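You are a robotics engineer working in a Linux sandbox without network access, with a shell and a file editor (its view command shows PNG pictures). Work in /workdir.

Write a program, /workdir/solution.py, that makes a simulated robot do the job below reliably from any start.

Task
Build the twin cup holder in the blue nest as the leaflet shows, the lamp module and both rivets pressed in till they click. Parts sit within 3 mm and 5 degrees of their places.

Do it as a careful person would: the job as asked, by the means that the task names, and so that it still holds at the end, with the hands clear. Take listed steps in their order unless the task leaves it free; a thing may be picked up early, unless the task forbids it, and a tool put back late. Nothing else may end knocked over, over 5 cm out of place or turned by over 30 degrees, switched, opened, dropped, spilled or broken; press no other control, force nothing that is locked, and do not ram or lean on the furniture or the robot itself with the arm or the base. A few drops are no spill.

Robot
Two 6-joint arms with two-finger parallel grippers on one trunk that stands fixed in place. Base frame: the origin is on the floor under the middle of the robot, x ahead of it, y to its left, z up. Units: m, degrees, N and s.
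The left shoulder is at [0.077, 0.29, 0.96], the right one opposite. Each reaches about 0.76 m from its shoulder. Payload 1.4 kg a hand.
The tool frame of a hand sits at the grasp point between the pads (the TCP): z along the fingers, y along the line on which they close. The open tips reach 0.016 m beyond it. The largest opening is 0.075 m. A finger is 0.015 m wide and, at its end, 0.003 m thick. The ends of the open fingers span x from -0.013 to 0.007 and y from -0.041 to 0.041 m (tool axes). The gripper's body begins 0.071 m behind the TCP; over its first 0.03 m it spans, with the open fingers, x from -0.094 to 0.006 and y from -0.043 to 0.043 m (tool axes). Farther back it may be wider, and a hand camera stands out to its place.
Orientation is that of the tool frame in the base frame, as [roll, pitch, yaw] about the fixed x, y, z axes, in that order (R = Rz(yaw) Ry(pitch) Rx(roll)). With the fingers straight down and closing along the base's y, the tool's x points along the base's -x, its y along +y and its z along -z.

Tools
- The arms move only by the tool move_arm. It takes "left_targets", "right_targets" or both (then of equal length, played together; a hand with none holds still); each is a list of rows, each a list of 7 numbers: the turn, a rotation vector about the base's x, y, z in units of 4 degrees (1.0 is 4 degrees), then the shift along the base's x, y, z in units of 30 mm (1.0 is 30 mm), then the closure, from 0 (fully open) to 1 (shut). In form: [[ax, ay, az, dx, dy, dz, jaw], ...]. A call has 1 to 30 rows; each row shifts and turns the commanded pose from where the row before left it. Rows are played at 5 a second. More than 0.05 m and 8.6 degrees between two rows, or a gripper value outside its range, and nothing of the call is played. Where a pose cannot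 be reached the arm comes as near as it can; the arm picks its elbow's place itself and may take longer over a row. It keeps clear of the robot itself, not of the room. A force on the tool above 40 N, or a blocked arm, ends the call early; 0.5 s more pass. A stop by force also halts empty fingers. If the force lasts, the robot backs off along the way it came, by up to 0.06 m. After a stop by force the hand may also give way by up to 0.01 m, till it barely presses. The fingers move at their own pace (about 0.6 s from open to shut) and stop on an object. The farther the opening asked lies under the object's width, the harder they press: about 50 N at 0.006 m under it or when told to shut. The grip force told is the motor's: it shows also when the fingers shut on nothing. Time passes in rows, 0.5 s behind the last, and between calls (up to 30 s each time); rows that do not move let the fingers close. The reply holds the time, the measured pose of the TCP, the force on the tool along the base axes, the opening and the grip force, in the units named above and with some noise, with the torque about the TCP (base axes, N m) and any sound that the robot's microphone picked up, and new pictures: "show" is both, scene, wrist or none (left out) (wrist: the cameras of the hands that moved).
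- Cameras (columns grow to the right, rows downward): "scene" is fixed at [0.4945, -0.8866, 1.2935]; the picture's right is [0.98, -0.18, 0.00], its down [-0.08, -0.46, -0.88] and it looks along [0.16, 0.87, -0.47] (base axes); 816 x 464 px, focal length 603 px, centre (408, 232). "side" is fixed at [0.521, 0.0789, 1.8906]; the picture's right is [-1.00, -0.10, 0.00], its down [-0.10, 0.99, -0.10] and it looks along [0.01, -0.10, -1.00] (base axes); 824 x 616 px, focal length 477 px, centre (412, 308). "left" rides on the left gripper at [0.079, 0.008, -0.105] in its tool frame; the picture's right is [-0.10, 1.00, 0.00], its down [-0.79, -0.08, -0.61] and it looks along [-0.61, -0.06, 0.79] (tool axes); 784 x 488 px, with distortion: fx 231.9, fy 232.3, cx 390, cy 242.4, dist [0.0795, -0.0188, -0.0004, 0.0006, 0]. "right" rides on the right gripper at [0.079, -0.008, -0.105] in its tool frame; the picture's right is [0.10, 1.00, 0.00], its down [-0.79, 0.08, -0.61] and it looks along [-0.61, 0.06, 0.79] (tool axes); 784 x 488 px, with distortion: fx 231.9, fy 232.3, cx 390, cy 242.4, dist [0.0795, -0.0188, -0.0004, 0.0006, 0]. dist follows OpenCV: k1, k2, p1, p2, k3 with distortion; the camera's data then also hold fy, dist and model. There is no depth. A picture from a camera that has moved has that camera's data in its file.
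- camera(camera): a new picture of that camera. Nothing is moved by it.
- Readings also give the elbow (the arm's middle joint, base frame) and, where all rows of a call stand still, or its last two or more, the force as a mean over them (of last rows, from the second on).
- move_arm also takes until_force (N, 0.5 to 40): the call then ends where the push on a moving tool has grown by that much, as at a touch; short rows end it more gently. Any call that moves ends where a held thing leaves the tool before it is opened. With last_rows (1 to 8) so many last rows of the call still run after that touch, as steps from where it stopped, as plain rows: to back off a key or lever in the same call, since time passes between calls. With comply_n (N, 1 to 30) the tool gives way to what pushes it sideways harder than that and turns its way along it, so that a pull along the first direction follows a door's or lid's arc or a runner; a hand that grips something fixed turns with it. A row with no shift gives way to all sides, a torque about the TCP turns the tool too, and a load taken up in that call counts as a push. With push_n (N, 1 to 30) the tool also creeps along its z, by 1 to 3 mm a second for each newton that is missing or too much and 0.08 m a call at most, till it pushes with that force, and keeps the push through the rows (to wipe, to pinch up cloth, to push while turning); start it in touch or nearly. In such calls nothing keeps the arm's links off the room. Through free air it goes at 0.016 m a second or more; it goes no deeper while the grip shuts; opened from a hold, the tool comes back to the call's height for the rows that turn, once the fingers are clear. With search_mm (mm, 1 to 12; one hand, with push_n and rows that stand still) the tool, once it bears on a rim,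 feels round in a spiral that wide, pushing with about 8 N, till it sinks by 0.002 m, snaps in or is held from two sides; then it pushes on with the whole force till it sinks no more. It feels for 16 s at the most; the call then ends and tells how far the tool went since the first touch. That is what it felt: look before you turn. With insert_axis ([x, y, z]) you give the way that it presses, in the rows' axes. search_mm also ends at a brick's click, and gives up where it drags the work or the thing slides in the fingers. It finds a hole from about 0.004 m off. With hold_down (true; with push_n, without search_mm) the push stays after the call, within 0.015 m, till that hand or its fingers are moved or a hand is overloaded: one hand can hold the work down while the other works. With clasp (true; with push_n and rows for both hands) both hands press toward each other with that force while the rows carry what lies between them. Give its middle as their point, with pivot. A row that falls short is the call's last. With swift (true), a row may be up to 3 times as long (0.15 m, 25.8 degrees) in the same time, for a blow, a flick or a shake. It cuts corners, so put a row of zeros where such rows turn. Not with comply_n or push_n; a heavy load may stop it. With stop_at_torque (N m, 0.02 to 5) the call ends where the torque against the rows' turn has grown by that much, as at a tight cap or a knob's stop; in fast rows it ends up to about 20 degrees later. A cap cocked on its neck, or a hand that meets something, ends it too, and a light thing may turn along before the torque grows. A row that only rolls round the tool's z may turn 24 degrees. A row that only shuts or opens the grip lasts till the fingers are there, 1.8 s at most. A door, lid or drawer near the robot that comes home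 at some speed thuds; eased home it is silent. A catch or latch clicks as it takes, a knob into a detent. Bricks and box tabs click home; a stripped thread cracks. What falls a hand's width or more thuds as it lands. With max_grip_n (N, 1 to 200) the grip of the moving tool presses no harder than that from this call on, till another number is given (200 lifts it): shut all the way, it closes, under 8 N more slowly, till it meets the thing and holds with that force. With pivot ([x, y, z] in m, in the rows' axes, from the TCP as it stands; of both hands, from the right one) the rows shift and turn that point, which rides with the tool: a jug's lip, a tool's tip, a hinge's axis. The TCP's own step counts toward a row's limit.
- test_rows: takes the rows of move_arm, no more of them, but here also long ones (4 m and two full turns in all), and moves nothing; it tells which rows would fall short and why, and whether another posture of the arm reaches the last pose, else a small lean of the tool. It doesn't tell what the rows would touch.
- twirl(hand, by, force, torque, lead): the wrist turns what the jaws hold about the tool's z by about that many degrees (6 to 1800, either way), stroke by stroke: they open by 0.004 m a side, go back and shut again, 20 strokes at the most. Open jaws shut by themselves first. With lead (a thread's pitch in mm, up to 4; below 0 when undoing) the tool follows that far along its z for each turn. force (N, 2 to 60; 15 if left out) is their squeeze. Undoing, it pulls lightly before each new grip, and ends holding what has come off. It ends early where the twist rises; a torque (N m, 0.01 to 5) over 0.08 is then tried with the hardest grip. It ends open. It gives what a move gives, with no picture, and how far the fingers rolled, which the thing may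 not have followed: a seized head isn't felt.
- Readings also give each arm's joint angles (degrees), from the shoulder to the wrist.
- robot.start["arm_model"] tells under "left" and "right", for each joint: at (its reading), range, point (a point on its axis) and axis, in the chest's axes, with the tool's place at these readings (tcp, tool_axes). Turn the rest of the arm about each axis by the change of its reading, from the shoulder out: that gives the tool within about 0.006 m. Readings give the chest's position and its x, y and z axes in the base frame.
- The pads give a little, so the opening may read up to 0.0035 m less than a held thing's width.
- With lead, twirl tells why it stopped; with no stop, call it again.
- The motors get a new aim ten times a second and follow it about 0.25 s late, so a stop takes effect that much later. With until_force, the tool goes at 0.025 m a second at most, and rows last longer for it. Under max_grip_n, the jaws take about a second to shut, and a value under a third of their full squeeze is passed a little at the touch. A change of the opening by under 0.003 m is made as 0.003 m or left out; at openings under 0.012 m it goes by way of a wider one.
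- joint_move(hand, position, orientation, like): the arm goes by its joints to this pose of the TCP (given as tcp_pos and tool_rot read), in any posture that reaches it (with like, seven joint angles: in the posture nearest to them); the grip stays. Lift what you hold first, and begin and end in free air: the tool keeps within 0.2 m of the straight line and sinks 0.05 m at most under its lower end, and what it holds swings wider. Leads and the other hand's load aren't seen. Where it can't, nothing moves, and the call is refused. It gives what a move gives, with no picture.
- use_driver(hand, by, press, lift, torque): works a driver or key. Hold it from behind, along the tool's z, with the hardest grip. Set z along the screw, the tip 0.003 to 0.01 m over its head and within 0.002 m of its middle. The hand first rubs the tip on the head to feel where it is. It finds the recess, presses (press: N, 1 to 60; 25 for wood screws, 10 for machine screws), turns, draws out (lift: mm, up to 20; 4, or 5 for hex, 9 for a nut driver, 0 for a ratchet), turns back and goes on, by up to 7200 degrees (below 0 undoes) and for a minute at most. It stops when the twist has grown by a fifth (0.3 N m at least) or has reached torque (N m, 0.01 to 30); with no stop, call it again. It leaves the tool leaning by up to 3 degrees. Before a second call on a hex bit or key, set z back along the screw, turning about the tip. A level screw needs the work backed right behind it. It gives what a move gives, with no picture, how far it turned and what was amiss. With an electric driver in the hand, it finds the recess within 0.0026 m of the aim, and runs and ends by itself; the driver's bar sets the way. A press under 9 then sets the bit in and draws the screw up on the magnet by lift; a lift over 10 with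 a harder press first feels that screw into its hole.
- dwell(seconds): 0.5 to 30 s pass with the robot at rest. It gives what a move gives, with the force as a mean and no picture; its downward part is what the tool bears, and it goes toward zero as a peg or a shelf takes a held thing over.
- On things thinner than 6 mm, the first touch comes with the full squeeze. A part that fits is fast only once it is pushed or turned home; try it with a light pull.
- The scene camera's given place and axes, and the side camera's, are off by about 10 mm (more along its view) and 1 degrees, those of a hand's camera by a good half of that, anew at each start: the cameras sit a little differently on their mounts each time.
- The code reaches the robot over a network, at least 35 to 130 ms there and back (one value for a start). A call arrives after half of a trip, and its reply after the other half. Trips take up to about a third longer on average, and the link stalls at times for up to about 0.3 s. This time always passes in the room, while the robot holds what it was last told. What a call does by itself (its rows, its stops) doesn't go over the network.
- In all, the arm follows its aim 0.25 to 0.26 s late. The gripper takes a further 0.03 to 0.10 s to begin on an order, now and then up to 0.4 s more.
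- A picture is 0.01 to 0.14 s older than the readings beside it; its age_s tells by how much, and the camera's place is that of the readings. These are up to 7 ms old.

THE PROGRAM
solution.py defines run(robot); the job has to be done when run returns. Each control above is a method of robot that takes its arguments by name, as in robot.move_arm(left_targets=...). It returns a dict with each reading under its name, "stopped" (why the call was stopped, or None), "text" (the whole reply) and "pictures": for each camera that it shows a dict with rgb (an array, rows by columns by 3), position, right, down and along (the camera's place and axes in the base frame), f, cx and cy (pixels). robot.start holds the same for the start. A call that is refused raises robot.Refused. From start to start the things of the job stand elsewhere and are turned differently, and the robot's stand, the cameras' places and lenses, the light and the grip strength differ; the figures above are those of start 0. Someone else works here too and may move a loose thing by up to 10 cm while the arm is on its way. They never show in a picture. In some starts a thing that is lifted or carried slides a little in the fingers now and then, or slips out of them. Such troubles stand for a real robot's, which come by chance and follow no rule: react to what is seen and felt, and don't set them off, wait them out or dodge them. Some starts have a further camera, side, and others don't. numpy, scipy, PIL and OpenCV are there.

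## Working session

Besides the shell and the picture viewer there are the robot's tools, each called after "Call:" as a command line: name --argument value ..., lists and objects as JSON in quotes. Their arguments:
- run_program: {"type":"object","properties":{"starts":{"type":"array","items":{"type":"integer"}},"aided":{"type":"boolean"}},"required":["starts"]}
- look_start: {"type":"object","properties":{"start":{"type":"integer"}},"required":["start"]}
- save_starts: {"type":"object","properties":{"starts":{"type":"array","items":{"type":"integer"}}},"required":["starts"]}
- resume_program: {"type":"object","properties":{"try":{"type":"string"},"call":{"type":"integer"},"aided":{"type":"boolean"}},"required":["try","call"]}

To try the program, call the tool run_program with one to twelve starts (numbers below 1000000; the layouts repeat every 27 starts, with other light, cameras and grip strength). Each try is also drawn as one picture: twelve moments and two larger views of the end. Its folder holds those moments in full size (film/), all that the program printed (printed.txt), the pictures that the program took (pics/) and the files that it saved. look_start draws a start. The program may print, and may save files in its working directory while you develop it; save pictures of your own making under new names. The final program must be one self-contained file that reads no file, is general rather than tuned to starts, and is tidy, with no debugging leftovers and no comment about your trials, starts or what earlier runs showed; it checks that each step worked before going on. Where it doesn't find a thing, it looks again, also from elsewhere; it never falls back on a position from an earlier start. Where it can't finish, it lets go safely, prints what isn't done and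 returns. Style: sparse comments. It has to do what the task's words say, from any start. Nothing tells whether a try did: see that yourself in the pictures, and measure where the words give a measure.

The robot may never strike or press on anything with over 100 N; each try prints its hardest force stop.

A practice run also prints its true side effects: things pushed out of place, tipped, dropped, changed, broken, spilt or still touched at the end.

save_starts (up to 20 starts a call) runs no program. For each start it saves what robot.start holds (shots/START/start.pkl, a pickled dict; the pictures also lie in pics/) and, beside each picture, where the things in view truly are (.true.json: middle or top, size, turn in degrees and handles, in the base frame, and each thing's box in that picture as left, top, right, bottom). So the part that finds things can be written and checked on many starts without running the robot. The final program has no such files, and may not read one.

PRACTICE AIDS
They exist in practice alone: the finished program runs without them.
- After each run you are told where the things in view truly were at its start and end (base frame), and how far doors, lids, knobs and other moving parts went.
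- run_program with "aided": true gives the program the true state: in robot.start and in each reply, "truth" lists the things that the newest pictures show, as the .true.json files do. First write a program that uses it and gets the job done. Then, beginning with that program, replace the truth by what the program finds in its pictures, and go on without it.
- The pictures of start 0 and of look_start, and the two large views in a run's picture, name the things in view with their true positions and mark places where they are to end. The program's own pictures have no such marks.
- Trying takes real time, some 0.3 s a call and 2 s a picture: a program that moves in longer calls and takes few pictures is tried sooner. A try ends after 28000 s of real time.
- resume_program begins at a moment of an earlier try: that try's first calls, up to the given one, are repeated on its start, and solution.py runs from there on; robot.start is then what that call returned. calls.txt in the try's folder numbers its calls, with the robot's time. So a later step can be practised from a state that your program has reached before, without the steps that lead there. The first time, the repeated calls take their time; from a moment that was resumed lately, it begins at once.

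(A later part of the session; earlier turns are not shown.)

```bash
cd /workdir; cat runs/020_start2/log.txt | cut -c1-220
```

```text
[195 0s] INSTALL plate right 7.006529004146103 (0, 0, -1.5, 0, 33) 40.0 0.0 0.0
[197 466s] anchor right [ 0.16  0.23  1.4  -1.    0.69  0.23] [-0.02 -2.12  1.36 -0.31  0.28 -0.2 ] [ 0.02 -1.43  0.71 -0.15  0.26 -0.16] [ 1.38  0.53  8.18 -0.14  0.9   0.18]
[198 471s] fit 1 0.2s tray:24/0.89/1.5 plate:800/0.66/1.5
[199 474s] fit 2 0.2s tray:69/0.60/1.2 plate:816/0.62/1.2
[199 474s] fetch miss [ 0.8  -1.32  2.92] [ 0.34  1.24 -0.09 -0.13  0.49  0.55]
[200 476s] fit 3 0.2s tray:78/0.67/0.6 plate:809/0.62/0.6
[200 476s] fetch miss [ 0.74  1.26 -0.35] [ 0.34  1.11  0.24 -0.4   0.62  0.51]
[201 478s] at part [ 2.6   1.05  1.95 -0.05  0.24 -0.08]
[202 479s] gap 33.599999999999994
[203 485s] fit 4 0.7s nest:285/0.42/1.9 ring:127/0.74/2.5 finger:14/0.81/3.3 finger:30/0.25/2.2 finger:5/0.81/2.4 housing:645/0.38/1.9 ring:149/0.71/0.8 finger:21/0.25/1.6 finger:34/0.30/1.6 finger:11/0.75/1.7 lamp:27/0.
[203 485s] fit 5 0.6s nest:294/0.57/1.4 ring:124/0.75/1.9 finger:11/0.66/2.2 finger:30/0.24/1.4 finger:5/0.67/1.9 housing:645/0.30/1.4 ring:139/0.65/1.5 finger:20/0.78/1.9 finger:43/0.51/1.5 finger:10/0.32/1.6 lamp:19/0.
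[204 489s] fit 6 0.6s nest:347/0.45/0.2 ring:75/0.74/0.1 finger:35/0.23/0.2 housing:600/0.32/0.2 ring:102/0.72/0.1 finger:41/0.20/0.1 plate:717/0.83/0.0
[204 489s] fit 7 0.5s nest:348/0.55/0.9 ring:77/0.71/0.7 finger:33/0.17/0.6 housing:607/0.32/0.8 ring:96/0.65/0.5 finger:38/0.23/0.7 plate:718/0.83/0.0
[204 489s] place miss 1.15 [ 0.86  0.32  9.82 -0.08  0.03 -0.08] [ 0.33  0.56  0.45 -1.11  0.71  0.29] grip [-0.43  0.04 -0.47 -0.16 -1.16 -0.04]
[205 493s] fit 8 0.5s nest:383/0.41/0.5 ring:35/0.60/0.5 finger:20/0.25/0.5 housing:549/0.40/0.5 ring:51/0.41/0.5 finger:24/0.16/0.5 plate:710/0.88/0.0
[205 493s] fit 9 0.5s nest:385/0.57/1.1 ring:36/0.56/1.1 finger:19/0.25/0.5 housing:551/0.36/1.1 ring:52/0.39/0.8 finger:24/0.13/0.6 plate:709/0.88/0.0
[205 493s] place miss 0.8 [-0.76 -0.16  6.69 -0.1   0.17 -0.02] [ 0.3   0.42  0.36 -0.98  0.71  0.25] grip [-0.43  0.05 -0.47 -0.15 -1.17 -0.03]
[206 496s] plunged [ 1.03  1.04  4.77 -0.01 -0.35 -0.07]
[207 500s] shaken [ 1.13  0.66  3.86 -0.07 -0.33  0.26]
[208 501s] fit 10 0.5s nest:391/0.46/0.9 ring:37/0.44/0.9 finger:10/0.55/1.0 housing:491/0.38/0.9 ring:54/0.38/0.8 finger:12/0.33/0.9 plate:719/0.90/0.0
[208 501s] fit 11 0.8s nest:387/0.55/1.1 ring:37/0.44/1.1 finger:10/0.44/1.3 housing:492/0.35/1.1 ring:53/0.38/1.1 finger:12/0.12/1.4 plate:720/0.90/0.0
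[208 501s] seen [ 1.33  0.98  4.13 -0.08 -0.25  0.1 ]
[209 506s] fit 12 0.4s nest:199/0.51/0.4 ring:177/0.87/0.3 finger:30/0.66/0.3 finger:30/0.40/0.4 finger:20/0.69/0.4 housing:666/0.39/0.4 ring:192/0.63/0.4 finger:34/0.36/0.5 finger:37/0.34/0.4 finger:21/0.60/0.4 lamp:50/
[209 506s] fit 13 0.5s nest:195/0.51/0.7 ring:177/0.87/0.4 finger:29/0.76/0.4 finger:31/0.36/0.5 finger:21/0.62/0.6 housing:673/0.37/0.7 ring:194/0.64/0.6 finger:39/0.34/0.9 finger:36/0.33/0.7 finger:21/0.70/0.8 lamp:50/
[210 509s] fit 14 0.5s nest:373/0.47/0.6 ring:38/0.60/0.5 finger:31/0.30/0.5 housing:581/0.38/0.6 ring:76/0.54/0.5 finger:32/0.13/0.5 plate:721/0.81/0.0
[210 509s] fit 15 0.5s nest:374/0.26/1.1 ring:37/0.23/1.1 finger:27/0.46/1.1 housing:573/0.30/1.2 ring:56/0.11/1.5 finger:30/0.40/1.3 plate:711/0.82/0.0
[210 509s] place miss 1.52 [-0.42 -0.78  8.7  -0.11  0.11  0.34] [ 0.31  0.61  0.19 -0.84  0.81  0.49] grip [-0.43  0.04 -0.47 -0.14 -1.19 -0.03]
[211 513s] fit 16 0.4s nest:352/0.43/0.1 ring:80/0.69/0.2 finger:33/0.28/0.1 housing:600/0.36/0.1 ring:92/0.64/0.1 finger:38/0.21/0.1 plate:711/0.84/0.0
[211 513s] fit 17 0.4s nest:352/0.57/0.7 ring:80/0.68/0.7 finger:33/0.25/0.3 housing:600/0.35/0.7 ring:92/0.63/0.4 finger:38/0.17/0.5 plate:711/0.84/0.0
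[211 513s] place miss 1.05 [ 0.64  0.18  9.96  0.24  0.07 -0.15] [ 0.35  0.61  0.26 -0.88  0.88  0.42] grip [-0.43  0.04 -0.47 -0.14 -1.19 -0.03]
[212 516s] fit 18 0.4s nest:355/0.48/0.1 ring:75/0.73/0.1 finger:35/0.21/0.1 housing:610/0.34/0.1 ring:89/0.68/0.1 finger:35/0.16/0.1 plate:717/0.83/0.0
[212 516s] fit 19 0.4s nest:355/0.53/0.5 ring:75/0.68/0.7 finger:35/0.24/0.4 housing:610/0.35/0.5 ring:89/0.67/0.4 finger:35/0.18/0.5 plate:717/0.83/0.0
[212 516s] place miss 0.56 [ 0.51 -0.02  9.63  0.08  0.1   0.  ] [ 0.39  0.58  0.33 -0.93  0.94  0.43] grip [-0.43  0.03 -0.47 -0.14 -1.2  -0.03]
[213 519s] plunged [ 1.57  1.4   4.6   0.29 -0.54 -0.12]
[214 523s] shaken [ 1.22  0.88  4.52  0.09 -0.41  0.08]
[215 524s] fit 20 0.6s nest:388/0.48/0.6 ring:36/0.51/0.6 finger:11/0.43/0.7 housing:495/0.34/0.6 ring:51/0.42/0.4 finger:12/0.42/0.6 plate:722/0.86/0.0
[215 524s] fit 21 0.5s nest:388/0.53/0.9 ring:35/0.52/1.0 finger:11/0.35/1.1 housing:494/0.27/0.9 ring:51/0.51/0.7 finger:10/0.24/1.0 plate:723/0.86/0.0
[215 524s] seen [ 1.47  1.22  4.42  0.19 -0.42 -0.01]
[216 529s] fit 22 0.4s nest:201/0.53/0.2 ring:172/0.79/0.4 finger:28/0.64/0.4 finger:30/0.36/0.3 finger:19/0.79/0.3 housing:648/0.34/0.2 ring:186/0.65/0.2 finger:33/0.49/0.2 finger:39/0.36/0.2 finger:18/0.52/0.2 lamp:38/
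[216 529s] fit 23 0.4s nest:201/0.56/0.2 ring:172/0.79/0.5 finger:28/0.71/0.5 finger:30/0.36/0.3 finger:19/0.79/0.4 housing:648/0.35/0.2 ring:186/0.63/0.2 finger:33/0.40/0.2 finger:39/0.39/0.1 finger:18/0.73/0.4 lamp:38/
[217 532s] fit 24 0.4s nest:354/0.44/0.5 ring:73/0.76/0.4 finger:35/0.35/0.5 housing:624/0.36/0.5 ring:101/0.68/0.4 finger:38/0.22/0.5 plate:728/0.73/0.0
[217 532s] fit 25 0.5s nest:436/0.14/1.1 ring:17/0.41/0.9 housing:387/0.42/1.1 ring:25/0.24/0.8 plate:696/0.68/0.0
[217 532s] place miss 1.33 [-0.   -1.05 10.28 -0.38 -0.02  0.22] [ 0.41  0.61  0.43 -1.09  0.89  0.52] grip [-0.43  0.03 -0.48 -0.14 -1.21 -0.02]
[218 536s] fit 26 0.5s nest:375/0.46/0.6 ring:36/0.58/0.5 finger:29/0.17/0.6 housing:575/0.35/0.6 ring:58/0.52/0.5 finger:30/0.17/0.5 plate:712/0.70/0.0
[218 536s] fit 27 0.5s nest:371/0.54/0.8 ring:38/0.60/0.5 finger:30/0.15/0.8 housing:577/0.34/0.7 ring:60/0.52/0.6 finger:29/0.11/0.9 plate:714/0.70/0.0
[218 536s] place miss 1.8 [-1.43  0.23  8.91  0.02  0.01 -0.18] [ 0.34  0.65  0.26 -0.99  0.79  0.4 ] grip [-0.42  0.03 -0.48 -0.13 -1.21 -0.02]
[219 539s] fit 28 0.4s nest:382/0.43/0.6 ring:35/0.67/0.6 finger:20/0.35/0.6 housing:550/0.36/0.6 ring:53/0.51/0.6 finger:27/0.21/0.6 plate:708/0.72/0.0
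[219 539s] fit 29 0.5s nest:385/0.52/1.0 ring:36/0.66/0.9 finger:21/0.29/1.1 housing:532/0.24/1.0 ring:50/0.29/1.2 finger:24/0.24/1.3 plate:711/0.72/0.0
[219 539s] place miss 0.72 [ 0.02 -0.69  6.32 -0.29  0.27  0.04] [ 0.34  0.35  0.38 -1.02  0.8   0.45] grip [-0.42  0.04 -0.48 -0.13 -1.21 -0.02]
[220 542s] plunged [ 2.14  1.35  4.52  0.35 -0.62 -0.09]
[221 546s] shaken [ 1.14  0.83  4.24  0.17 -0.28  0.1 ]
[222 546s] fit 30 0.5s nest:387/0.53/0.5 ring:35/0.50/0.6 finger:12/0.16/0.6 housing:494/0.34/0.5 ring:54/0.42/0.5 finger:12/0.26/0.6 plate:723/0.71/0.0
[222 546s] fit 31 0.5s nest:388/0.56/0.7 ring:35/0.49/0.8 finger:12/0.35/0.9 housing:494/0.32/0.7 ring:52/0.42/0.7 finger:12/0.21/0.9 plate:722/0.71/0.0
[222 546s] seen [ 1.55  1.18  4.45  0.2  -0.37  0.01]
[223 551s] fit 32 0.4s nest:191/0.53/0.4 ring:181/0.85/0.5 finger:33/0.65/0.5 finger:30/0.36/0.4 finger:19/0.73/0.5 housing:659/0.35/0.4 ring:191/0.66/0.4 finger:37/0.57/0.4 finger:38/0.33/0.4 finger:20/0.44/0.4 lamp:39/
[223 551s] fit 33 0.4s nest:191/0.55/0.5 ring:181/0.87/0.8 finger:33/0.70/0.9 finger:30/0.34/0.4 finger:19/0.37/0.9 housing:659/0.38/0.5 ring:191/0.66/0.4 finger:37/0.49/0.6 finger:38/0.39/0.3 finger:20/0.64/0.8 lamp:39/
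[224 555s] fit 34 0.4s nest:340/0.48/0.5 ring:77/0.83/0.5 finger:39/0.34/0.5 housing:640/0.35/0.5 ring:98/0.65/0.5 finger:41/0.20/0.5 plate:742/0.62/0.0
[224 555s] fit 35 0.4s nest:340/0.53/0.6 ring:77/0.83/0.6 finger:39/0.34/0.5 housing:640/0.35/0.6 ring:98/0.63/0.6 finger:41/0.19/0.5 plate:742/0.62/0.0
[224 555s] place miss 0.82 [ 0.45 -0.52 11.25  0.11 -0.23 -0.06] [ 0.38  0.62  0.34 -1.01  0.76  0.45] grip [-0.42  0.04 -0.48 -0.13 -1.22 -0.02]
[225 558s] plunged [ 1.26  0.99  4.43  0.32 -0.36 -0.16]
[226 561s] shaken [ 1.21  0.46  4.15  0.11 -0.23  0.05]
[227 562s] fit 36 0.5s nest:386/0.53/0.6 ring:36/0.50/0.6 finger:12/0.43/0.6 housing:497/0.33/0.6 ring:54/0.37/0.6 finger:12/0.30/0.6 plate:721/0.62/0.0
[227 562s] fit 37 0.5s nest:388/0.57/0.8 ring:37/0.51/0.8 finger:12/0.46/0.9 housing:500/0.32/0.8 ring:54/0.37/0.8 finger:12/0.24/1.0 plate:720/0.62/0.0
[227 562s] seen [ 1.59  0.58  4.4   0.16 -0.29 -0.12]
[229 569s] fit 38 0.6s nest:136/0.26/0.6 ring:77/0.83/0.5 finger:5/0.18/0.6 finger:17/0.31/0.6 housing:341/0.29/0.6 ring:91/0.74/0.5 finger:7/0.05/0.5 finger:23/0.86/0.5 plate:749/0.95/3.3
[229 569s] RESULT plate [-0.13 -0.23  1.79  0.    0.41 -0.22]
[229 569s] CHECKPOINT 12plate
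[229 569s] INSTALL rivet left 3.5 (0, 0, 2, 0, 16) 28.0 0.0 -45.00000000000002
[231 574s] anchor left [ 0.11  0.32  1.3  -1.2   0.42  0.29] [-0.57 -0.41  0.04  0.45 -0.66 -0.84] [-0.38 -0.4   0.03  0.45 -0.63 -0.66] [-1.87  0.07  1.98 -0.57  0.09 -0.28]
[232 579s] fit 39 0.1s tray:326/0.55/1.4 rivet:46/0.76/1.4
[233 581s] fit 40 0.2s tray:325/0.61/0.4 rivet:55/0.62/0.3
[233 581s] fetch miss [ 0.89 -1.22  0.88] [ 0.25  0.89  0.41 -0.58  0.59  0.48]
[234 583s] at part [ 0.07 -0.98  0.42  0.06  0.11 -0.22]
[235 584s] gap 14.5
[236 590s] fit 41 0.4s mat:15/0.92/1.9 ring:116/0.38/1.7 finger:21/0.12/2.0 housing:84/0.50/1.9 mat:24/0.98/1.9 ring:97/0.52/1.7 finger:24/0.51/1.9 plate:588/0.80/1.6 rivet:59/0.61/0.4
[237 592s] fit 42 0.3s mat:36/0.87/0.3 ring:159/0.38/0.3 finger:24/0.10/0.4 housing:108/0.50/0.3 mat:10/0.89/0.3 ring:107/0.49/0.3 finger:27/0.58/0.2 plate:599/0.75/0.3 rivet:58/0.60/0.2
[237 592s] place miss 0.39 [ 0.17 -0.42 21.71  0.07 -0.08  0.2 ] [ 0.23  0.7   0.49 -0.64  0.61  0.5 ] grip [-0.39 -0.02  0.37 -0.   -0.4  -0.  ]
[238 594s] plunged [ 1.75 -0.16  2.27  0.24 -0.38  0.29]
[239 598s] shaken [ 0.79  1.3   1.96  0.16 -0.18  0.15]
[240 599s] fit 43 0.5s mat:67/0.98/1.0 ring:190/0.33/1.0 finger:9/0.60/1.0 finger:28/0.18/1.0 housing:139/0.59/1.0 ring:87/0.48/1.0 finger:34/0.68/1.0 plate:649/0.78/1.0 rivet:44/0.40/0.1
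[240 599s] seen [ 1.16 -0.06  2.17  0.22 -0.01  0.17]
[241 600s] press 6 [ 3.  -2.   8.6] [-0.05  2.26  1.83  2.41  0.05 -0.23] [ 0.61  0.96  1.48  0.22 -0.01  0.27]
[242 602s] press 10 [-2.6  1.7  9.7] [-0.04  3.72  2.48  4.38  0.27 -0.13] [-0.06  0.9  -0.03  0.23  0.09  0.17]
[243 603s] press 14 [-3.7  2.8 12.7] [-0.07  5.05  3.64  5.6   0.44 -0.1 ] [-1.64  0.33 -1.1   0.14  0.59  0.13]
[244 604s] TEXT ['heard: snap']
[244 604s] press 18 [ 0.   0.1 17.7] [-0.18  6.22  4.85  7.01  0.59 -0.17] [-2.27 -0.89 -2.95  0.06  0.99  0.08]
[246 606s] fit 44 0.4s mat:69/0.96/1.0 ring:191/0.32/1.0 finger:9/0.60/1.0 finger:27/0.12/1.1 housing:141/0.58/1.0 ring:87/0.52/1.1 finger:33/0.63/1.1 plate:647/0.77/1.1 rivet:30/0.57/0.0
[246 606s] pressed [1.05 0.04 1.05 0.08 0.21 0.2 ]
[248 611s] fit 45 0.5s mat:22/0.94/1.3 ring:101/0.47/1.3 rivet:35/0.94/1.5 finger:20/0.08/1.4 housing:79/0.52/1.3 mat:25/0.95/1.4 ring:91/0.44/1.4 finger:24/0.55/1.4 plate:553/0.80/1.4
[248 611s] RESULT rivet [0.95 0.32 0.8  0.03 0.27 0.18]
[248 611s] CHECKPOINT 13rivet
[248 611s] INSTALL rivet right 1.625 (0, 0, 2, 0, 16) 13.0 0.0 29.999999999999996
[250 616s] anchor right [ 0.34  1.11  0.24 -0.4   0.62  0.51] [-0.07 -0.59  0.45  0.27 -0.38 -0.49] [-0.03 -0.51  0.39  0.25 -0.38 -0.45] [-2.47 -1.18  1.18  0.39 -0.05  0.42]
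[251 620s] fit 46 0.1s tray:296/0.76/2.7 rivet:38/0.81/1.8
[252 622s] fit 47 0.1s tray:260/0.73/0.2 rivet:46/0.68/0.2
[252 622s] fetch miss [-1.07 -0.35 -0.74] [ 0.23  0.81  0.44 -0.63  0.53  0.39]
[253 624s] at part [-0.11 -0.21 -0.74 -0.08 -0.01  0.12]
[254 625s] gap 14.5
[255 632s] fit 48 0.4s nest:232/0.19/1.0 mat:20/0.95/1.3 ring:43/0.87/1.5 rivet:35/0.76/2.0 finger:13/0.77/1.6 housing:169/0.31/1.0 mat:58/0.96/0.9 ring:89/0.51/1.3 finger:10/0.00/1.2 finger:15/0.33/1.3 plate:596/0.90/1.
[256 635s] fit 49 0.4s nest:254/0.26/0.2 ring:45/0.88/0.2 rivet:16/0.77/0.2 finger:16/0.66/0.3 finger:6/0.16/0.2 housing:187/0.26/0.2 mat:53/0.92/0.2 ring:101/0.59/0.1 finger:8/0.00/0.2 finger:15/0.56/0.2 plate:603/0.91/
[256 635s] place miss 2.4 [-2.32 -0.22 18.49  0.03  0.53  0.06] [ 0.34 -0.02  0.55 -0.66  0.74  0.41] grip [-0.33  0.04 -0.04  0.01 -0.79 -0.  ]
[257 638s] fit 50 0.3s nest:246/0.26/0.5 mat:5/0.83/0.4 ring:49/0.87/0.4 rivet:27/0.87/0.4 finger:17/0.69/0.4 housing:175/0.26/0.5 mat:54/0.93/0.5 ring:97/0.68/0.5 finger:8/0.00/0.5 finger:16/0.41/0.5 plate:602/0.92/0.5 
[257 638s] place miss 1.04 [ 0.57  0.58 25.82 -0.   -0.5  -0.03] [ 0.29  0.41  0.47 -0.64  0.72  0.36] grip [-0.37  0.03 -0.    0.04 -0.83 -0.01]
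[258 639s] plunged [ 2.31  0.69  2.31 -0.03 -0.9  -0.03]
[259 643s] shaken [ 1.96 -0.23  1.66 -0.09 -0.49  0.05]
[260 644s] fit 51 0.3s nest:274/0.35/0.8 ring:44/0.90/0.9 rivet:13/0.87/0.9 finger:15/0.89/0.8 finger:6/0.75/0.9 housing:210/0.25/0.8 mat:41/0.95/0.8 ring:121/0.73/0.9 finger:8/0.12/0.9 finger:22/0.57/0.9 plate:644/0.91/
[260 644s] seen [ 1.63  0.22  2.06 -0.17 -0.79  0.1 ]
[261 646s] press 6 [3.8 2.9 5.9] [ 0.02  1.84  1.27  0.5   0.12 -0.12] [ 1.58 -0.38  1.8  -0.14 -0.39  0.09]
[262 647s] press 10 [ 0.4  0.1 10.7] [-0.03  3.01  1.91  0.85  0.08 -0.19] [ 1.2  -0.22  0.42 -0.24 -0.29  0.07]
[263 648s] press 14 [-4.8 -2.7 11.9] [ 0.02  4.1   2.79  0.97  0.19 -0.16] [ 0.93 -0.55 -0.55 -0.22 -0.09  0.07]
[264 650s] TEXT ['heard: snap']
[264 650s] press 18 [-0.8 -1.7 16. ] [-0.09  5.36  3.22  1.56  0.24 -0.18] [ 0.56  0.35 -2.05 -0.22 -0.09  0.17]
[266 652s] fit 52 0.5s nest:275/0.33/0.7 ring:46/0.90/0.7 rivet:14/0.88/0.7 finger:15/0.96/0.7 finger:6/0.36/0.7 housing:211/0.26/0.7 mat:41/0.97/0.7 ring:123/0.80/0.7 finger:8/0.00/0.7 finger:22/0.46/0.7 plate:638/0.92/
[266 652s] pressed [ 1.96  0.34  0.92 -0.22 -0.55  0.08]
[268 657s] fit 53 0.4s nest:237/0.38/1.8 mat:21/1.00/1.8 ring:47/0.84/1.8 rivet:22/0.69/1.8 finger:13/0.73/1.9 finger:13/0.57/1.9 housing:175/0.29/1.8 mat:54/0.94/1.8 ring:97/0.63/1.8 rivet:28/0.90/1.5 finger:11/0.62/1.7
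[268 657s] RESULT rivet [ 1.76  0.31  0.53 -0.24 -0.56  0.06]
[268 657s] CHECKPOINT 14rivet
[270 660s] fit 54 0.5s nest:315/0.39/2.7 ring:48/0.74/2.3 rivet:19/0.66/1.7 finger:3/0.57/2.7 finger:3/0.34/2.5 housing:223/0.44/2.6 ring:27/0.67/1.7 rivet:29/0.95/1.3 finger:4/0.38/2.4 plate:417/0.94/1.9
[271 662s] fit 55 0.3s nest:302/0.46/3.2 ring:22/0.47/2.9 rivet:14/0.55/2.5 finger:5/0.54/3.1 housing:209/0.45/3.2 ring:36/0.48/2.5 rivet:26/0.50/2.5 finger:6/0.53/2.9 plate:330/0.93/2.5
[273 666s] fit 56 0.4s nest:356/0.69/2.4 housing:227/0.52/2.4 ring:16/0.64/2.5 finger:3/0.60/2.6 finger:18/0.26/2.5 plate:64/0.23/2.4
[274 668s] fit 57 0.3s nest:333/0.53/1.8 ring:10/0.63/1.8 finger:3/0.77/1.8 finger:18/0.29/1.8 housing:237/0.57/1.8 ring:6/0.80/1.8 plate:91/0.28/1.8 lamp:5/0.66/1.8
[274 668s] fit 58 0.3s nest:332/0.50/0.8 ring:11/0.65/1.4 finger:3/0.77/1.4 finger:17/0.48/1.1 housing:249/0.54/0.9 ring:5/0.72/1.2 plate:88/0.25/1.4 lamp:5/0.66/1.3
[275 671s] tips [1.67 0.04 0.46 0.18 0.17 0.03]
[275 671s] tips [ 1.45 -0.64  0.16 -0.02  0.29 -0.03]
[276 672s] push [469.16  -9.91 740.     0.     0.    -0.15] [6.0, 6.0] [array([-0.39,  0.49, -0.59, -0.12, -0.01, -0.52]), array([-0.33,  0.64, -0.73, -0.24,  0.08, -0.26])] [np.float64(0.7572599204937419), np.float64(0.
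[277 673s] STOPPED stopped in row 4 (right hand): the force on the tool passed its limit at 40 N (the readings are from after the stop); the commanded pose is now the measured one
[277 673s] TEXT ['stopped in row 4 (right hand): the force on the tool passed its limit at 40 N (the readings are from after the stop); the commanded pose is now the measured one']
[277 673s] push [468.43 -12.92 740.     0.     0.    -0.96] [np.float64(9.224954100800222), np.float64(8.870125933753583)] [array([0., 0., 0., 0., 0., 0.]), array([0., 0., 0., 0., 0., 0.])] [np.float64(0.7569958386085043
[278 675s] push [521.19  -3.13 740.     0.     0.     2.29] [np.float64(7.676740538349779), np.float64(6.12879724926405)] [array([-1.06,  0.17, -1.87, -4.96,  1.13, -0.85]), array([-0.73,  0.05, -1.19, -1.63,  1.01,  0.1
[279 677s] push [573.58   1.87 740.     0.     0.    -5.55] [np.float64(5.185861684983769), np.float64(4.4968065342118315)] [array([-0.63,  0.37, -1.6 , -2.51, -0.63, -0.49]), array([-1.07,  0.68, -1.44, -2.04,  0.29, -0
[280 678s] push [620.49   2.81 740.     0.     0.   -11.45] [np.float64(3.4020497659259146), np.float64(3.2323583854300226)] [array([-0.64,  0.33, -1.18, -1.87, -1.24, -0.65]), array([-0.7 ,  1.04, -1.22, -1.46,  0.37,  
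[281 680s] push [659.98   2.22 740.     0.     0.   -16.66] [np.float64(3.0), np.float64(3.0)] [array([-0.22,  0.64, -1.58, -0.99, -1.21, -0.5 ]), array([-0.91,  1.43, -1.43, -1.32,  0.11,  0.89])] [np.float64(0.77539753
[282 682s] push [672.07  -3.38 740.     0.     0.   -18.79] [np.float64(3.0), np.float64(3.0453577903706988)] [array([-0.03,  1.16, -1.3 , -2.86, -1.73, -0.68]), array([-1.55,  1.72, -1.43, -0.93,  1.15,  0.52])] [np.flo
```

```bash
cd /workdir; ls; wc -l src/*.py dev/*.py; cat mk.sh go.sh; cat src/a_geom.py src/b_models.py
```

```text
__pycache__
dev
go.sh
mk.sh
old
pics
runs
shots
solution.py
src
start0
tools
v
  152 src/a_geom.py
  134 src/b_models.py
  278 src/c_vision.py
  183 src/d_arm.py
  161 src/e_cell.py
   89 src/f_plan.py
  258 src/g_job.py
   30 dev/base0.py
   25 dev/base1.py
   31 dev/base2.py
   14 dev/ex1.py
   22 dev/ex2.py
   17 dev/ex3.py
   28 dev/ex4.py
   33 dev/ex5.py
   31 dev/ex6.py
   67 dev/harness.py
   33 dev/kin.py
   64 dev/pmodels.py
    8 dev/t1.py
   23 dev/t2.py
   26 dev/t3.py
   11 dev/t4.py
   22 dev/t5.py
 1740 total
#!/bin/sh
# mk.sh [dev file]: builds solution.py
cd /workdir
if [ -n "$1" ]; then cat src/*.py dev/harness.py dev/$1.py > solution.py; else cat src/*.py > solution.py; fi
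python3 -m py_compile solution.py
#!/bin/sh
# go.sh RUN CALL UPTO : builds the dev solution that resumes from that run's checkpoint (RUN '-' = from the start)
cd /workdir
./mk.sh ${4:-t4}
if [ "$1" = "-" ]; then echo "FROM=None;UPTO=$3" >> solution.py; else f=$(ls /workdir/runs/$1*/ck/$(printf %03d $2)_*); echo "FROM='$f';UPTO=$3" >> solution.py; echo $f; fi
"""Builds the twin cup holder: parts are found by fitting their shapes to the hand cameras' pictures."""
import cv2
import numpy as np
from scipy.spatial import ConvexHull
from scipy.spatial.transform import Rotation

MM = 1e-3
DEG = np.pi / 180


def pose(p=(0, 0, 0), turn=(0, 0, 0)):
    """4x4 pose from a place and a rotation vector in radians."""
    T = np.eye(4)
    T[:3, :3] = Rotation.from_rotvec(turn).as_matrix()
    T[:3, 3] = p
    return T


def place(x=0.0, y=0.0, z=0.0, yaw=0.0):
    """Upright pose from millimetres and degrees."""
    return pose(np.array([x, y, z]) * MM, (0, 0, yaw * DEG))


def inv(T):
    out = np.eye(4)
    out[:3, :3] = T[:3, :3].T
    out[:3, 3] = -T[:3, :3].T @ T[:3, 3]
    return out


def raised(T, height):
    return place(z=height) @ T


def apply(T, points):
    return np.asarray(points) @ T[:3, :3].T + T[:3, 3]


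def turn_of(R):
    return Rotation.from_matrix(R[:3, :3]).as_rotvec()


def twist(T):
    return np.r_[T[:3, 3], turn_of(T)]


def yaw_of(T):
    return np.arctan2(T[1, 0], T[0, 0]) / DEG


def lean_of(T):
    return np.arccos(np.clip(T[2, 2], -1, 1)) / DEG


def adjoint(T):
    R = T[:3, :3]
    return np.block([[R, np.cross(T[:3, 3], R.T).T], [np.zeros((3, 3)), R]])


def norm(v):
    return np.linalg.norm(v, axis=-1)


def unit(v):
    return v / np.maximum(norm(v), 1e-12)[..., None]


def spread(shift, turn):
    """Covariance of a pose from standard deviations in millimetres and degrees."""
    return np.diag(np.r_[np.broadcast_to(shift, 3) * MM, np.broadcast_to(turn, 3) * DEG] ** 2)


class Mesh:
    """Coloured triangles of a part, entered in millimetres."""

    def __init__(self):
        self.V, self.F, self.colour, self.at = np.zeros((0, 3)), [], [], np.eye(4)

    def add(self, points, faces, colour):
        self.F += [[i + len(self.V) for i in f] for f in faces]
        self.colour += [colour] * len(faces)
        self.V = np.vstack([self.V, apply(self.at, np.asarray(points, float) * MM)])

    def hull(self, points, colour):
        points = np.asarray(points, float)
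        hull = ConvexHull(points)
        a, b, c = points[hull.simplices].transpose(1, 0, 2)
        flipped = (np.cross(b - a, c - a) * hull.equations[:, :3]).sum(1) < 0
        self.add(points, [f[::-1] if k else f for f, k in zip(hull.simplices, flipped)], colour)

    def block(self, levels, colour):
        """Convex solid through rectangles (x0, x1, y0, y1, z)."""
        self.hull([(x, y, z) for x0, x1, y0, y1, z in levels for x in (x0, x1) for y in (y0, y1)], colour)

    def box(self, x0, x1, y0, y1, z0, z1, colour):
        self.block([(x0, x1, y0, y1, z0), (x0, x1, y0, y1, z1)], colour)

    def loft(self, rings, colour, closed=True):
        """Skin over counter-clockwise rings, listed up the outside and down the inside."""
        m, n = len(rings), len(rings[0])
        faces = []
        for k in range(m):
            for i in range(n if closed else n - 1):
                a, b, c, d = k * n + i, k * n + (i + 1) % n, (k + 1) % m * n + (i + 1) % n, (k + 1) % m * n + i
                faces += [(a, b, c), (a, c, d)]
        if not closed:
            for k in range(1, m - 1):
                faces += [(0, k * n, k * n + n), (n - 1, k * n + 2 * n - 1, k * n + n - 1)]
        self.add(np.vstack(rings), faces, colour)

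    def lathe(self, profile, colour, x=0.0, y=0.0, n=20, arc=None):
        a = np.arange(n) * 2 * np.pi / n if arc is None else np.linspace(arc[0], arc[1], n) * DEG
        self.loft([np.c_[x + r * np.cos(a), y + r * np.sin(a), np.full(n, z)] for r, z in profile],
                  colour, arc is None)

    def done(self):
        """Finds the face normals, and the edges with the normals on either side."""
        F, colour = np.array(self.F), np.array(self.colour, float)
        a, b, c = self.V[F].transpose(1, 0, 2)
        N = np.cross(b - a, c - a)
        keep = norm(N) > 1e-11
        self.F, self.colour, self.N = F[keep], colour[keep], unit(N[keep])
        sides = {}
        for k, f in enumerate(self.F):
            for i in range(3):
                sides.setdefault((min(f[i - 1], f[i]), max(f[i - 1], f[i])), []).append(k)
        edges = np.array([(*e, *ks) for e, ks in sides.items() if len(ks) == 2])
        bend = (self.N[edges[:, 2]] * self.N[edges[:, 3]]).sum(1)
        self.edges, self.sharp = edges[bend < 0.9999], bend[bend < 0.9999] < 0.88
        return self


class Node:
    """A frame that rides on its parent and may have a shape."""

    def __init__(self, name, parent=None, local=None, mesh=None):
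        self.name, self.parent, self.mesh = name, parent, mesh
        self.local = np.eye(4) if local is None else local

    @property
    def T(self):
        return self.local if self.parent is None else self.parent.T @ self.local

    def lineage(self):
        return [self] + ([] if self.parent is None else self.parent.lineage())

    def pose_in(self, other):
        return inv(other.T) @ self.T

    def hang_on(self, parent):
        self.local = self.T if parent is None else self.pose_in(parent)
        self.parent = parent


# Shapes in millimetres: x points away from the robot, y along the holder, z up from the face a part rests on.
TABLE_Z = 0.74
TRAY_TOP, TRAY_FRONT, TRAY_BACK, TRAY_SIDE = 22, -252, 64, 130
NEST_X, NEST_Y, NEST_TOP, RECESS_R, RECESS_Z = 62, 125, 18, 43.1, 8
WELL_Y, WELL_R, WALL_R, FLOOR_Z, RIM_Z = 56, 39.1, 42.65, 4, 57.8
POCKET_R, POCKET_Z, POCKET_ANGLES = 48.4, 23, (90, 210, 330)
BOSS_X, POST_Z, PLATE_THICK = 38, 67.2, 8

WOOD, WALL, TRAY, BLUE = (185, 150, 112), (100, 90, 80), (118, 124, 113), (45, 85, 160)
BLACK, GREY, WHITE, RUBBER = (40, 40, 41), (148, 143, 141), (222, 215, 210), (94, 91, 90)
ORANGE, GREEN, STEEL = (175, 68, 34), (64, 134, 76), (64, 60, 56)


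def rounded(x0, x1, y0, y1, r):
    a = np.linspace(0, 90, 5) * DEG
    corners = ((x1 - r, y1 - r), (x0 + r, y1 - r), (x0 + r, y0 + r), (x1 - r, y0 + r))
    return [(x + r * np.cos(b), y + r * np.sin(b)) for k, (x, y) in enumerate(corners) for b in a + k * np.pi / 2]


def twin_slab(half_x, half_y, corner, levels, hole, colour):
    """Slab with a hole of the given (radius, z) profile at each well."""
    a = np.linspace(0, 90, 7) * DEG
    side = [(half_x, y) for y in np.linspace(0, half_y - corner, 8)[:-1]]
    side += list(zip(half_x - corner + corner * np.cos(a), half_y - corner + corner * np.sin(a)))
    edge = np.array([(x, 0) for x in np.linspace(-half_x, half_x, 12)[1:-1]] + side
                    + [(x, half_y) for x in np.linspace(half_x - corner, corner - half_x, 8)[1:-1]]
                    + [(-x, y) for x, y in side[::-1]])
    b = np.arctan2(-WELL_Y, edge[0, 0]) + np.arange(len(edge)) * 2 * np.pi / len(edge)
    mesh = Mesh()
    for yaw in (0, 180):
        mesh.at = place(yaw=yaw)
        mesh.loft([np.c_[edge, np.full(len(b), z)] for z in levels]
                  + [np.c_[r * np.cos(b), WELL_Y + r * np.sin(b), np.full(len(b), z)] for r, z in hole], colour)
    return mesh


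def tray_mesh():
    mesh = Mesh()
    mesh.hull([(x, y, z) for x, y in rounded(TRAY_FRONT, TRAY_BACK, -TRAY_SIDE, TRAY_SIDE, 6)
               for z in (-TRAY_TOP, 0)], TRAY)
    for y in (-42, -6):
        mesh.box(-179, -89, y - 2.5, y + 2.5, 0, 7, TRAY)
    return mesh.done()


def nest_mesh():
    hole = [(RECESS_R + 1.5, NEST_TOP), (RECESS_R, NEST_TOP - 1.5), (RECESS_R, RECESS_Z), (0, RECESS_Z), (0, 2)]
    return twin_slab(NEST_X, NEST_Y, 0.01, (2, NEST_TOP), hole, BLUE).done()


def housing_mesh():
    mesh = Mesh()
    for yaw in (0, 180):
        for angle in POCKET_ANGLES:
            mesh.at = place(yaw=yaw) @ place(y=WELL_Y, yaw=angle)
            mesh.lathe([(WALL_R, 30), (WALL_R, RIM_Z), (WELL_R, RIM_Z), (WELL_R, 30)], BLACK, n=11, arc=(9.5, 110.5))
            mesh.box(54.1, 56.9, -13.4, 13.4, POCKET_Z - 2, RIM_Z, BLACK)
            mesh.box(WELL_R + 1, 56.9, -13.4, 13.4, POCKET_Z - 2, POCKET_Z, BLACK)
            for s in (-1, 1):
                mesh.box(WELL_R - 0.5, 56.9, s * 10.6, s * 13.4, POCKET_Z - 2, RIM_Z, BLACK)
        mesh.at = place(yaw=yaw)
        mesh.lathe([(0, 0), (WALL_R, 0), (WALL_R, 30), (WELL_R, 30), (WELL_R, FLOOR_Z), (0, FLOOR_Z)],
                   BLACK, y=WELL_Y, n=36)
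        mesh.box(9.35, 47, -13.9, 13.9, 40, RIM_Z, BLACK)
        mesh.box(-9.35, 9.35, 5.33, 13.9, 40, RIM_Z, BLACK)
        mesh.lathe([(6.85, RIM_Z), (6.85, POST_Z), (3.2, POST_Z), (3.2, RIM_Z)], BLACK, x=BOSS_X, n=14)
        for x in (-43, 43):
            mesh.lathe([(0, 30), (4.9, 30), (4.9, POST_Z), (0, POST_Z)], BLACK, x=x, y=97.1, n=12)
        mesh.lathe([(0, POST_Z), (2.4, POST_Z), (2.4, 71.5), (1.2, 73), (0, 73)], BLACK, x=-43, y=97.1, n=10)
    mesh.box(-9.35, 9.35, -5.33, 5.33, 40, 45, BLACK)
    return mesh.done()


def mat_mesh(squash=1.0):
    mesh = Mesh()
    mesh.at = np.diag([1, squash, 1, 1])
    mesh.lathe([(0, 0), (37.5, 0), (37.5, 4.1), (0, 4.1)], RUBBER, n=48)
    mesh.box(20.3, 24.7, -7.5, 7.5, 4.1, 23.4, RUBBER)
    return mesh.done()


def finger_mesh():
    mesh = Mesh()
    mesh.block([(-3.5, 3.5, -8.4, 8.4, 0), (-5, 5, -10, 10, 1.6), (-5, 5, -10, 10, 42.5), (-3.5, 3.5, -8.4, 8.4, 44.1)],
               GREY)
    mesh.hull([(-x, y, z) for y in (-5.4, 5.4) for x, z in ((5, 8), (17.1, 21.7), (9.2, 32), (5, 32))], ORANGE)
    return mesh.done()


def lamp_mesh():
    mesh = Mesh()
    mesh.box(-13.85, 13.85, -8.8, 8.8, 0, 9.4, GREEN)
    mesh.block([(-7.5, 7.5, -3.5, 3.5, -12), (-8.8, 8.8, -4.8, 4.8, -10.5), (-8.8, 8.8, -4.8, 4.8, 0)], BLACK)
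    return mesh.done()


def ring_mesh():
    mesh = Mesh()
    mesh.lathe([(42.65, 0), (42.65, 8.8), (39, 8.8), (39, 0)], WHITE, n=48)
    return mesh.done()


def plate_mesh():
    hole = [(40.6, PLATE_THICK), (39.5, PLATE_THICK - 1.1), (39.5, 0)]
    mesh = twin_slab(61, 119, 20.4, (0, PLATE_THICK), hole, WHITE)
    for x in (-BOSS_X, BOSS_X):
        mesh.lathe([(0, PLATE_THICK), (4.6, PLATE_THICK), (4.6, PLATE_THICK + 0.05), (0, PLATE_THICK + 0.05)],
                   STEEL, x=x, n=14)
    return mesh.done()


def rivet_mesh():
    mesh = Mesh()
    mesh.lathe([(0, -18), (1.8, -18), (3, -16), (3, 0), (8, 0), (8, 9.1), (6.9, 10.2), (0, 10.2)], BLACK)
    return mesh.done()


def jaw_mesh(side):
    """One finger of a gripper in tool axes, its pad at y = 0."""
    sections = ((-60, -66, 3.5, 26.4), (-48.7, -56.8, 3.16, 23.2), (-33.7, -43, 2.29, 16.95), (-17.7, -29.5, 1.27, 10),
                (-5.7, -23.8, 0.56, 6.38), (4.3, -14.6, 0.05, 4.85), (16, -4.6, 0.1, 2.75))
    rings = [np.array([(back, inner, z), (6.4, inner, z), (6.4, outer, z), (back, inner + 1, z)])[::side] * [1, side, 1]
             for z, back, inner, outer in sections]
    mesh = Mesh()
    mesh.loft([np.tile(rings[0].mean(0), (4, 1))] + rings + [np.tile(rings[-1].mean(0), (4, 1))], STEEL)
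    return mesh.done()


def palm_mesh():
    mesh = Mesh()
    mesh.box(-94, 9, -66, 66, -190, -50, STEEL)
    return mesh.done()
```

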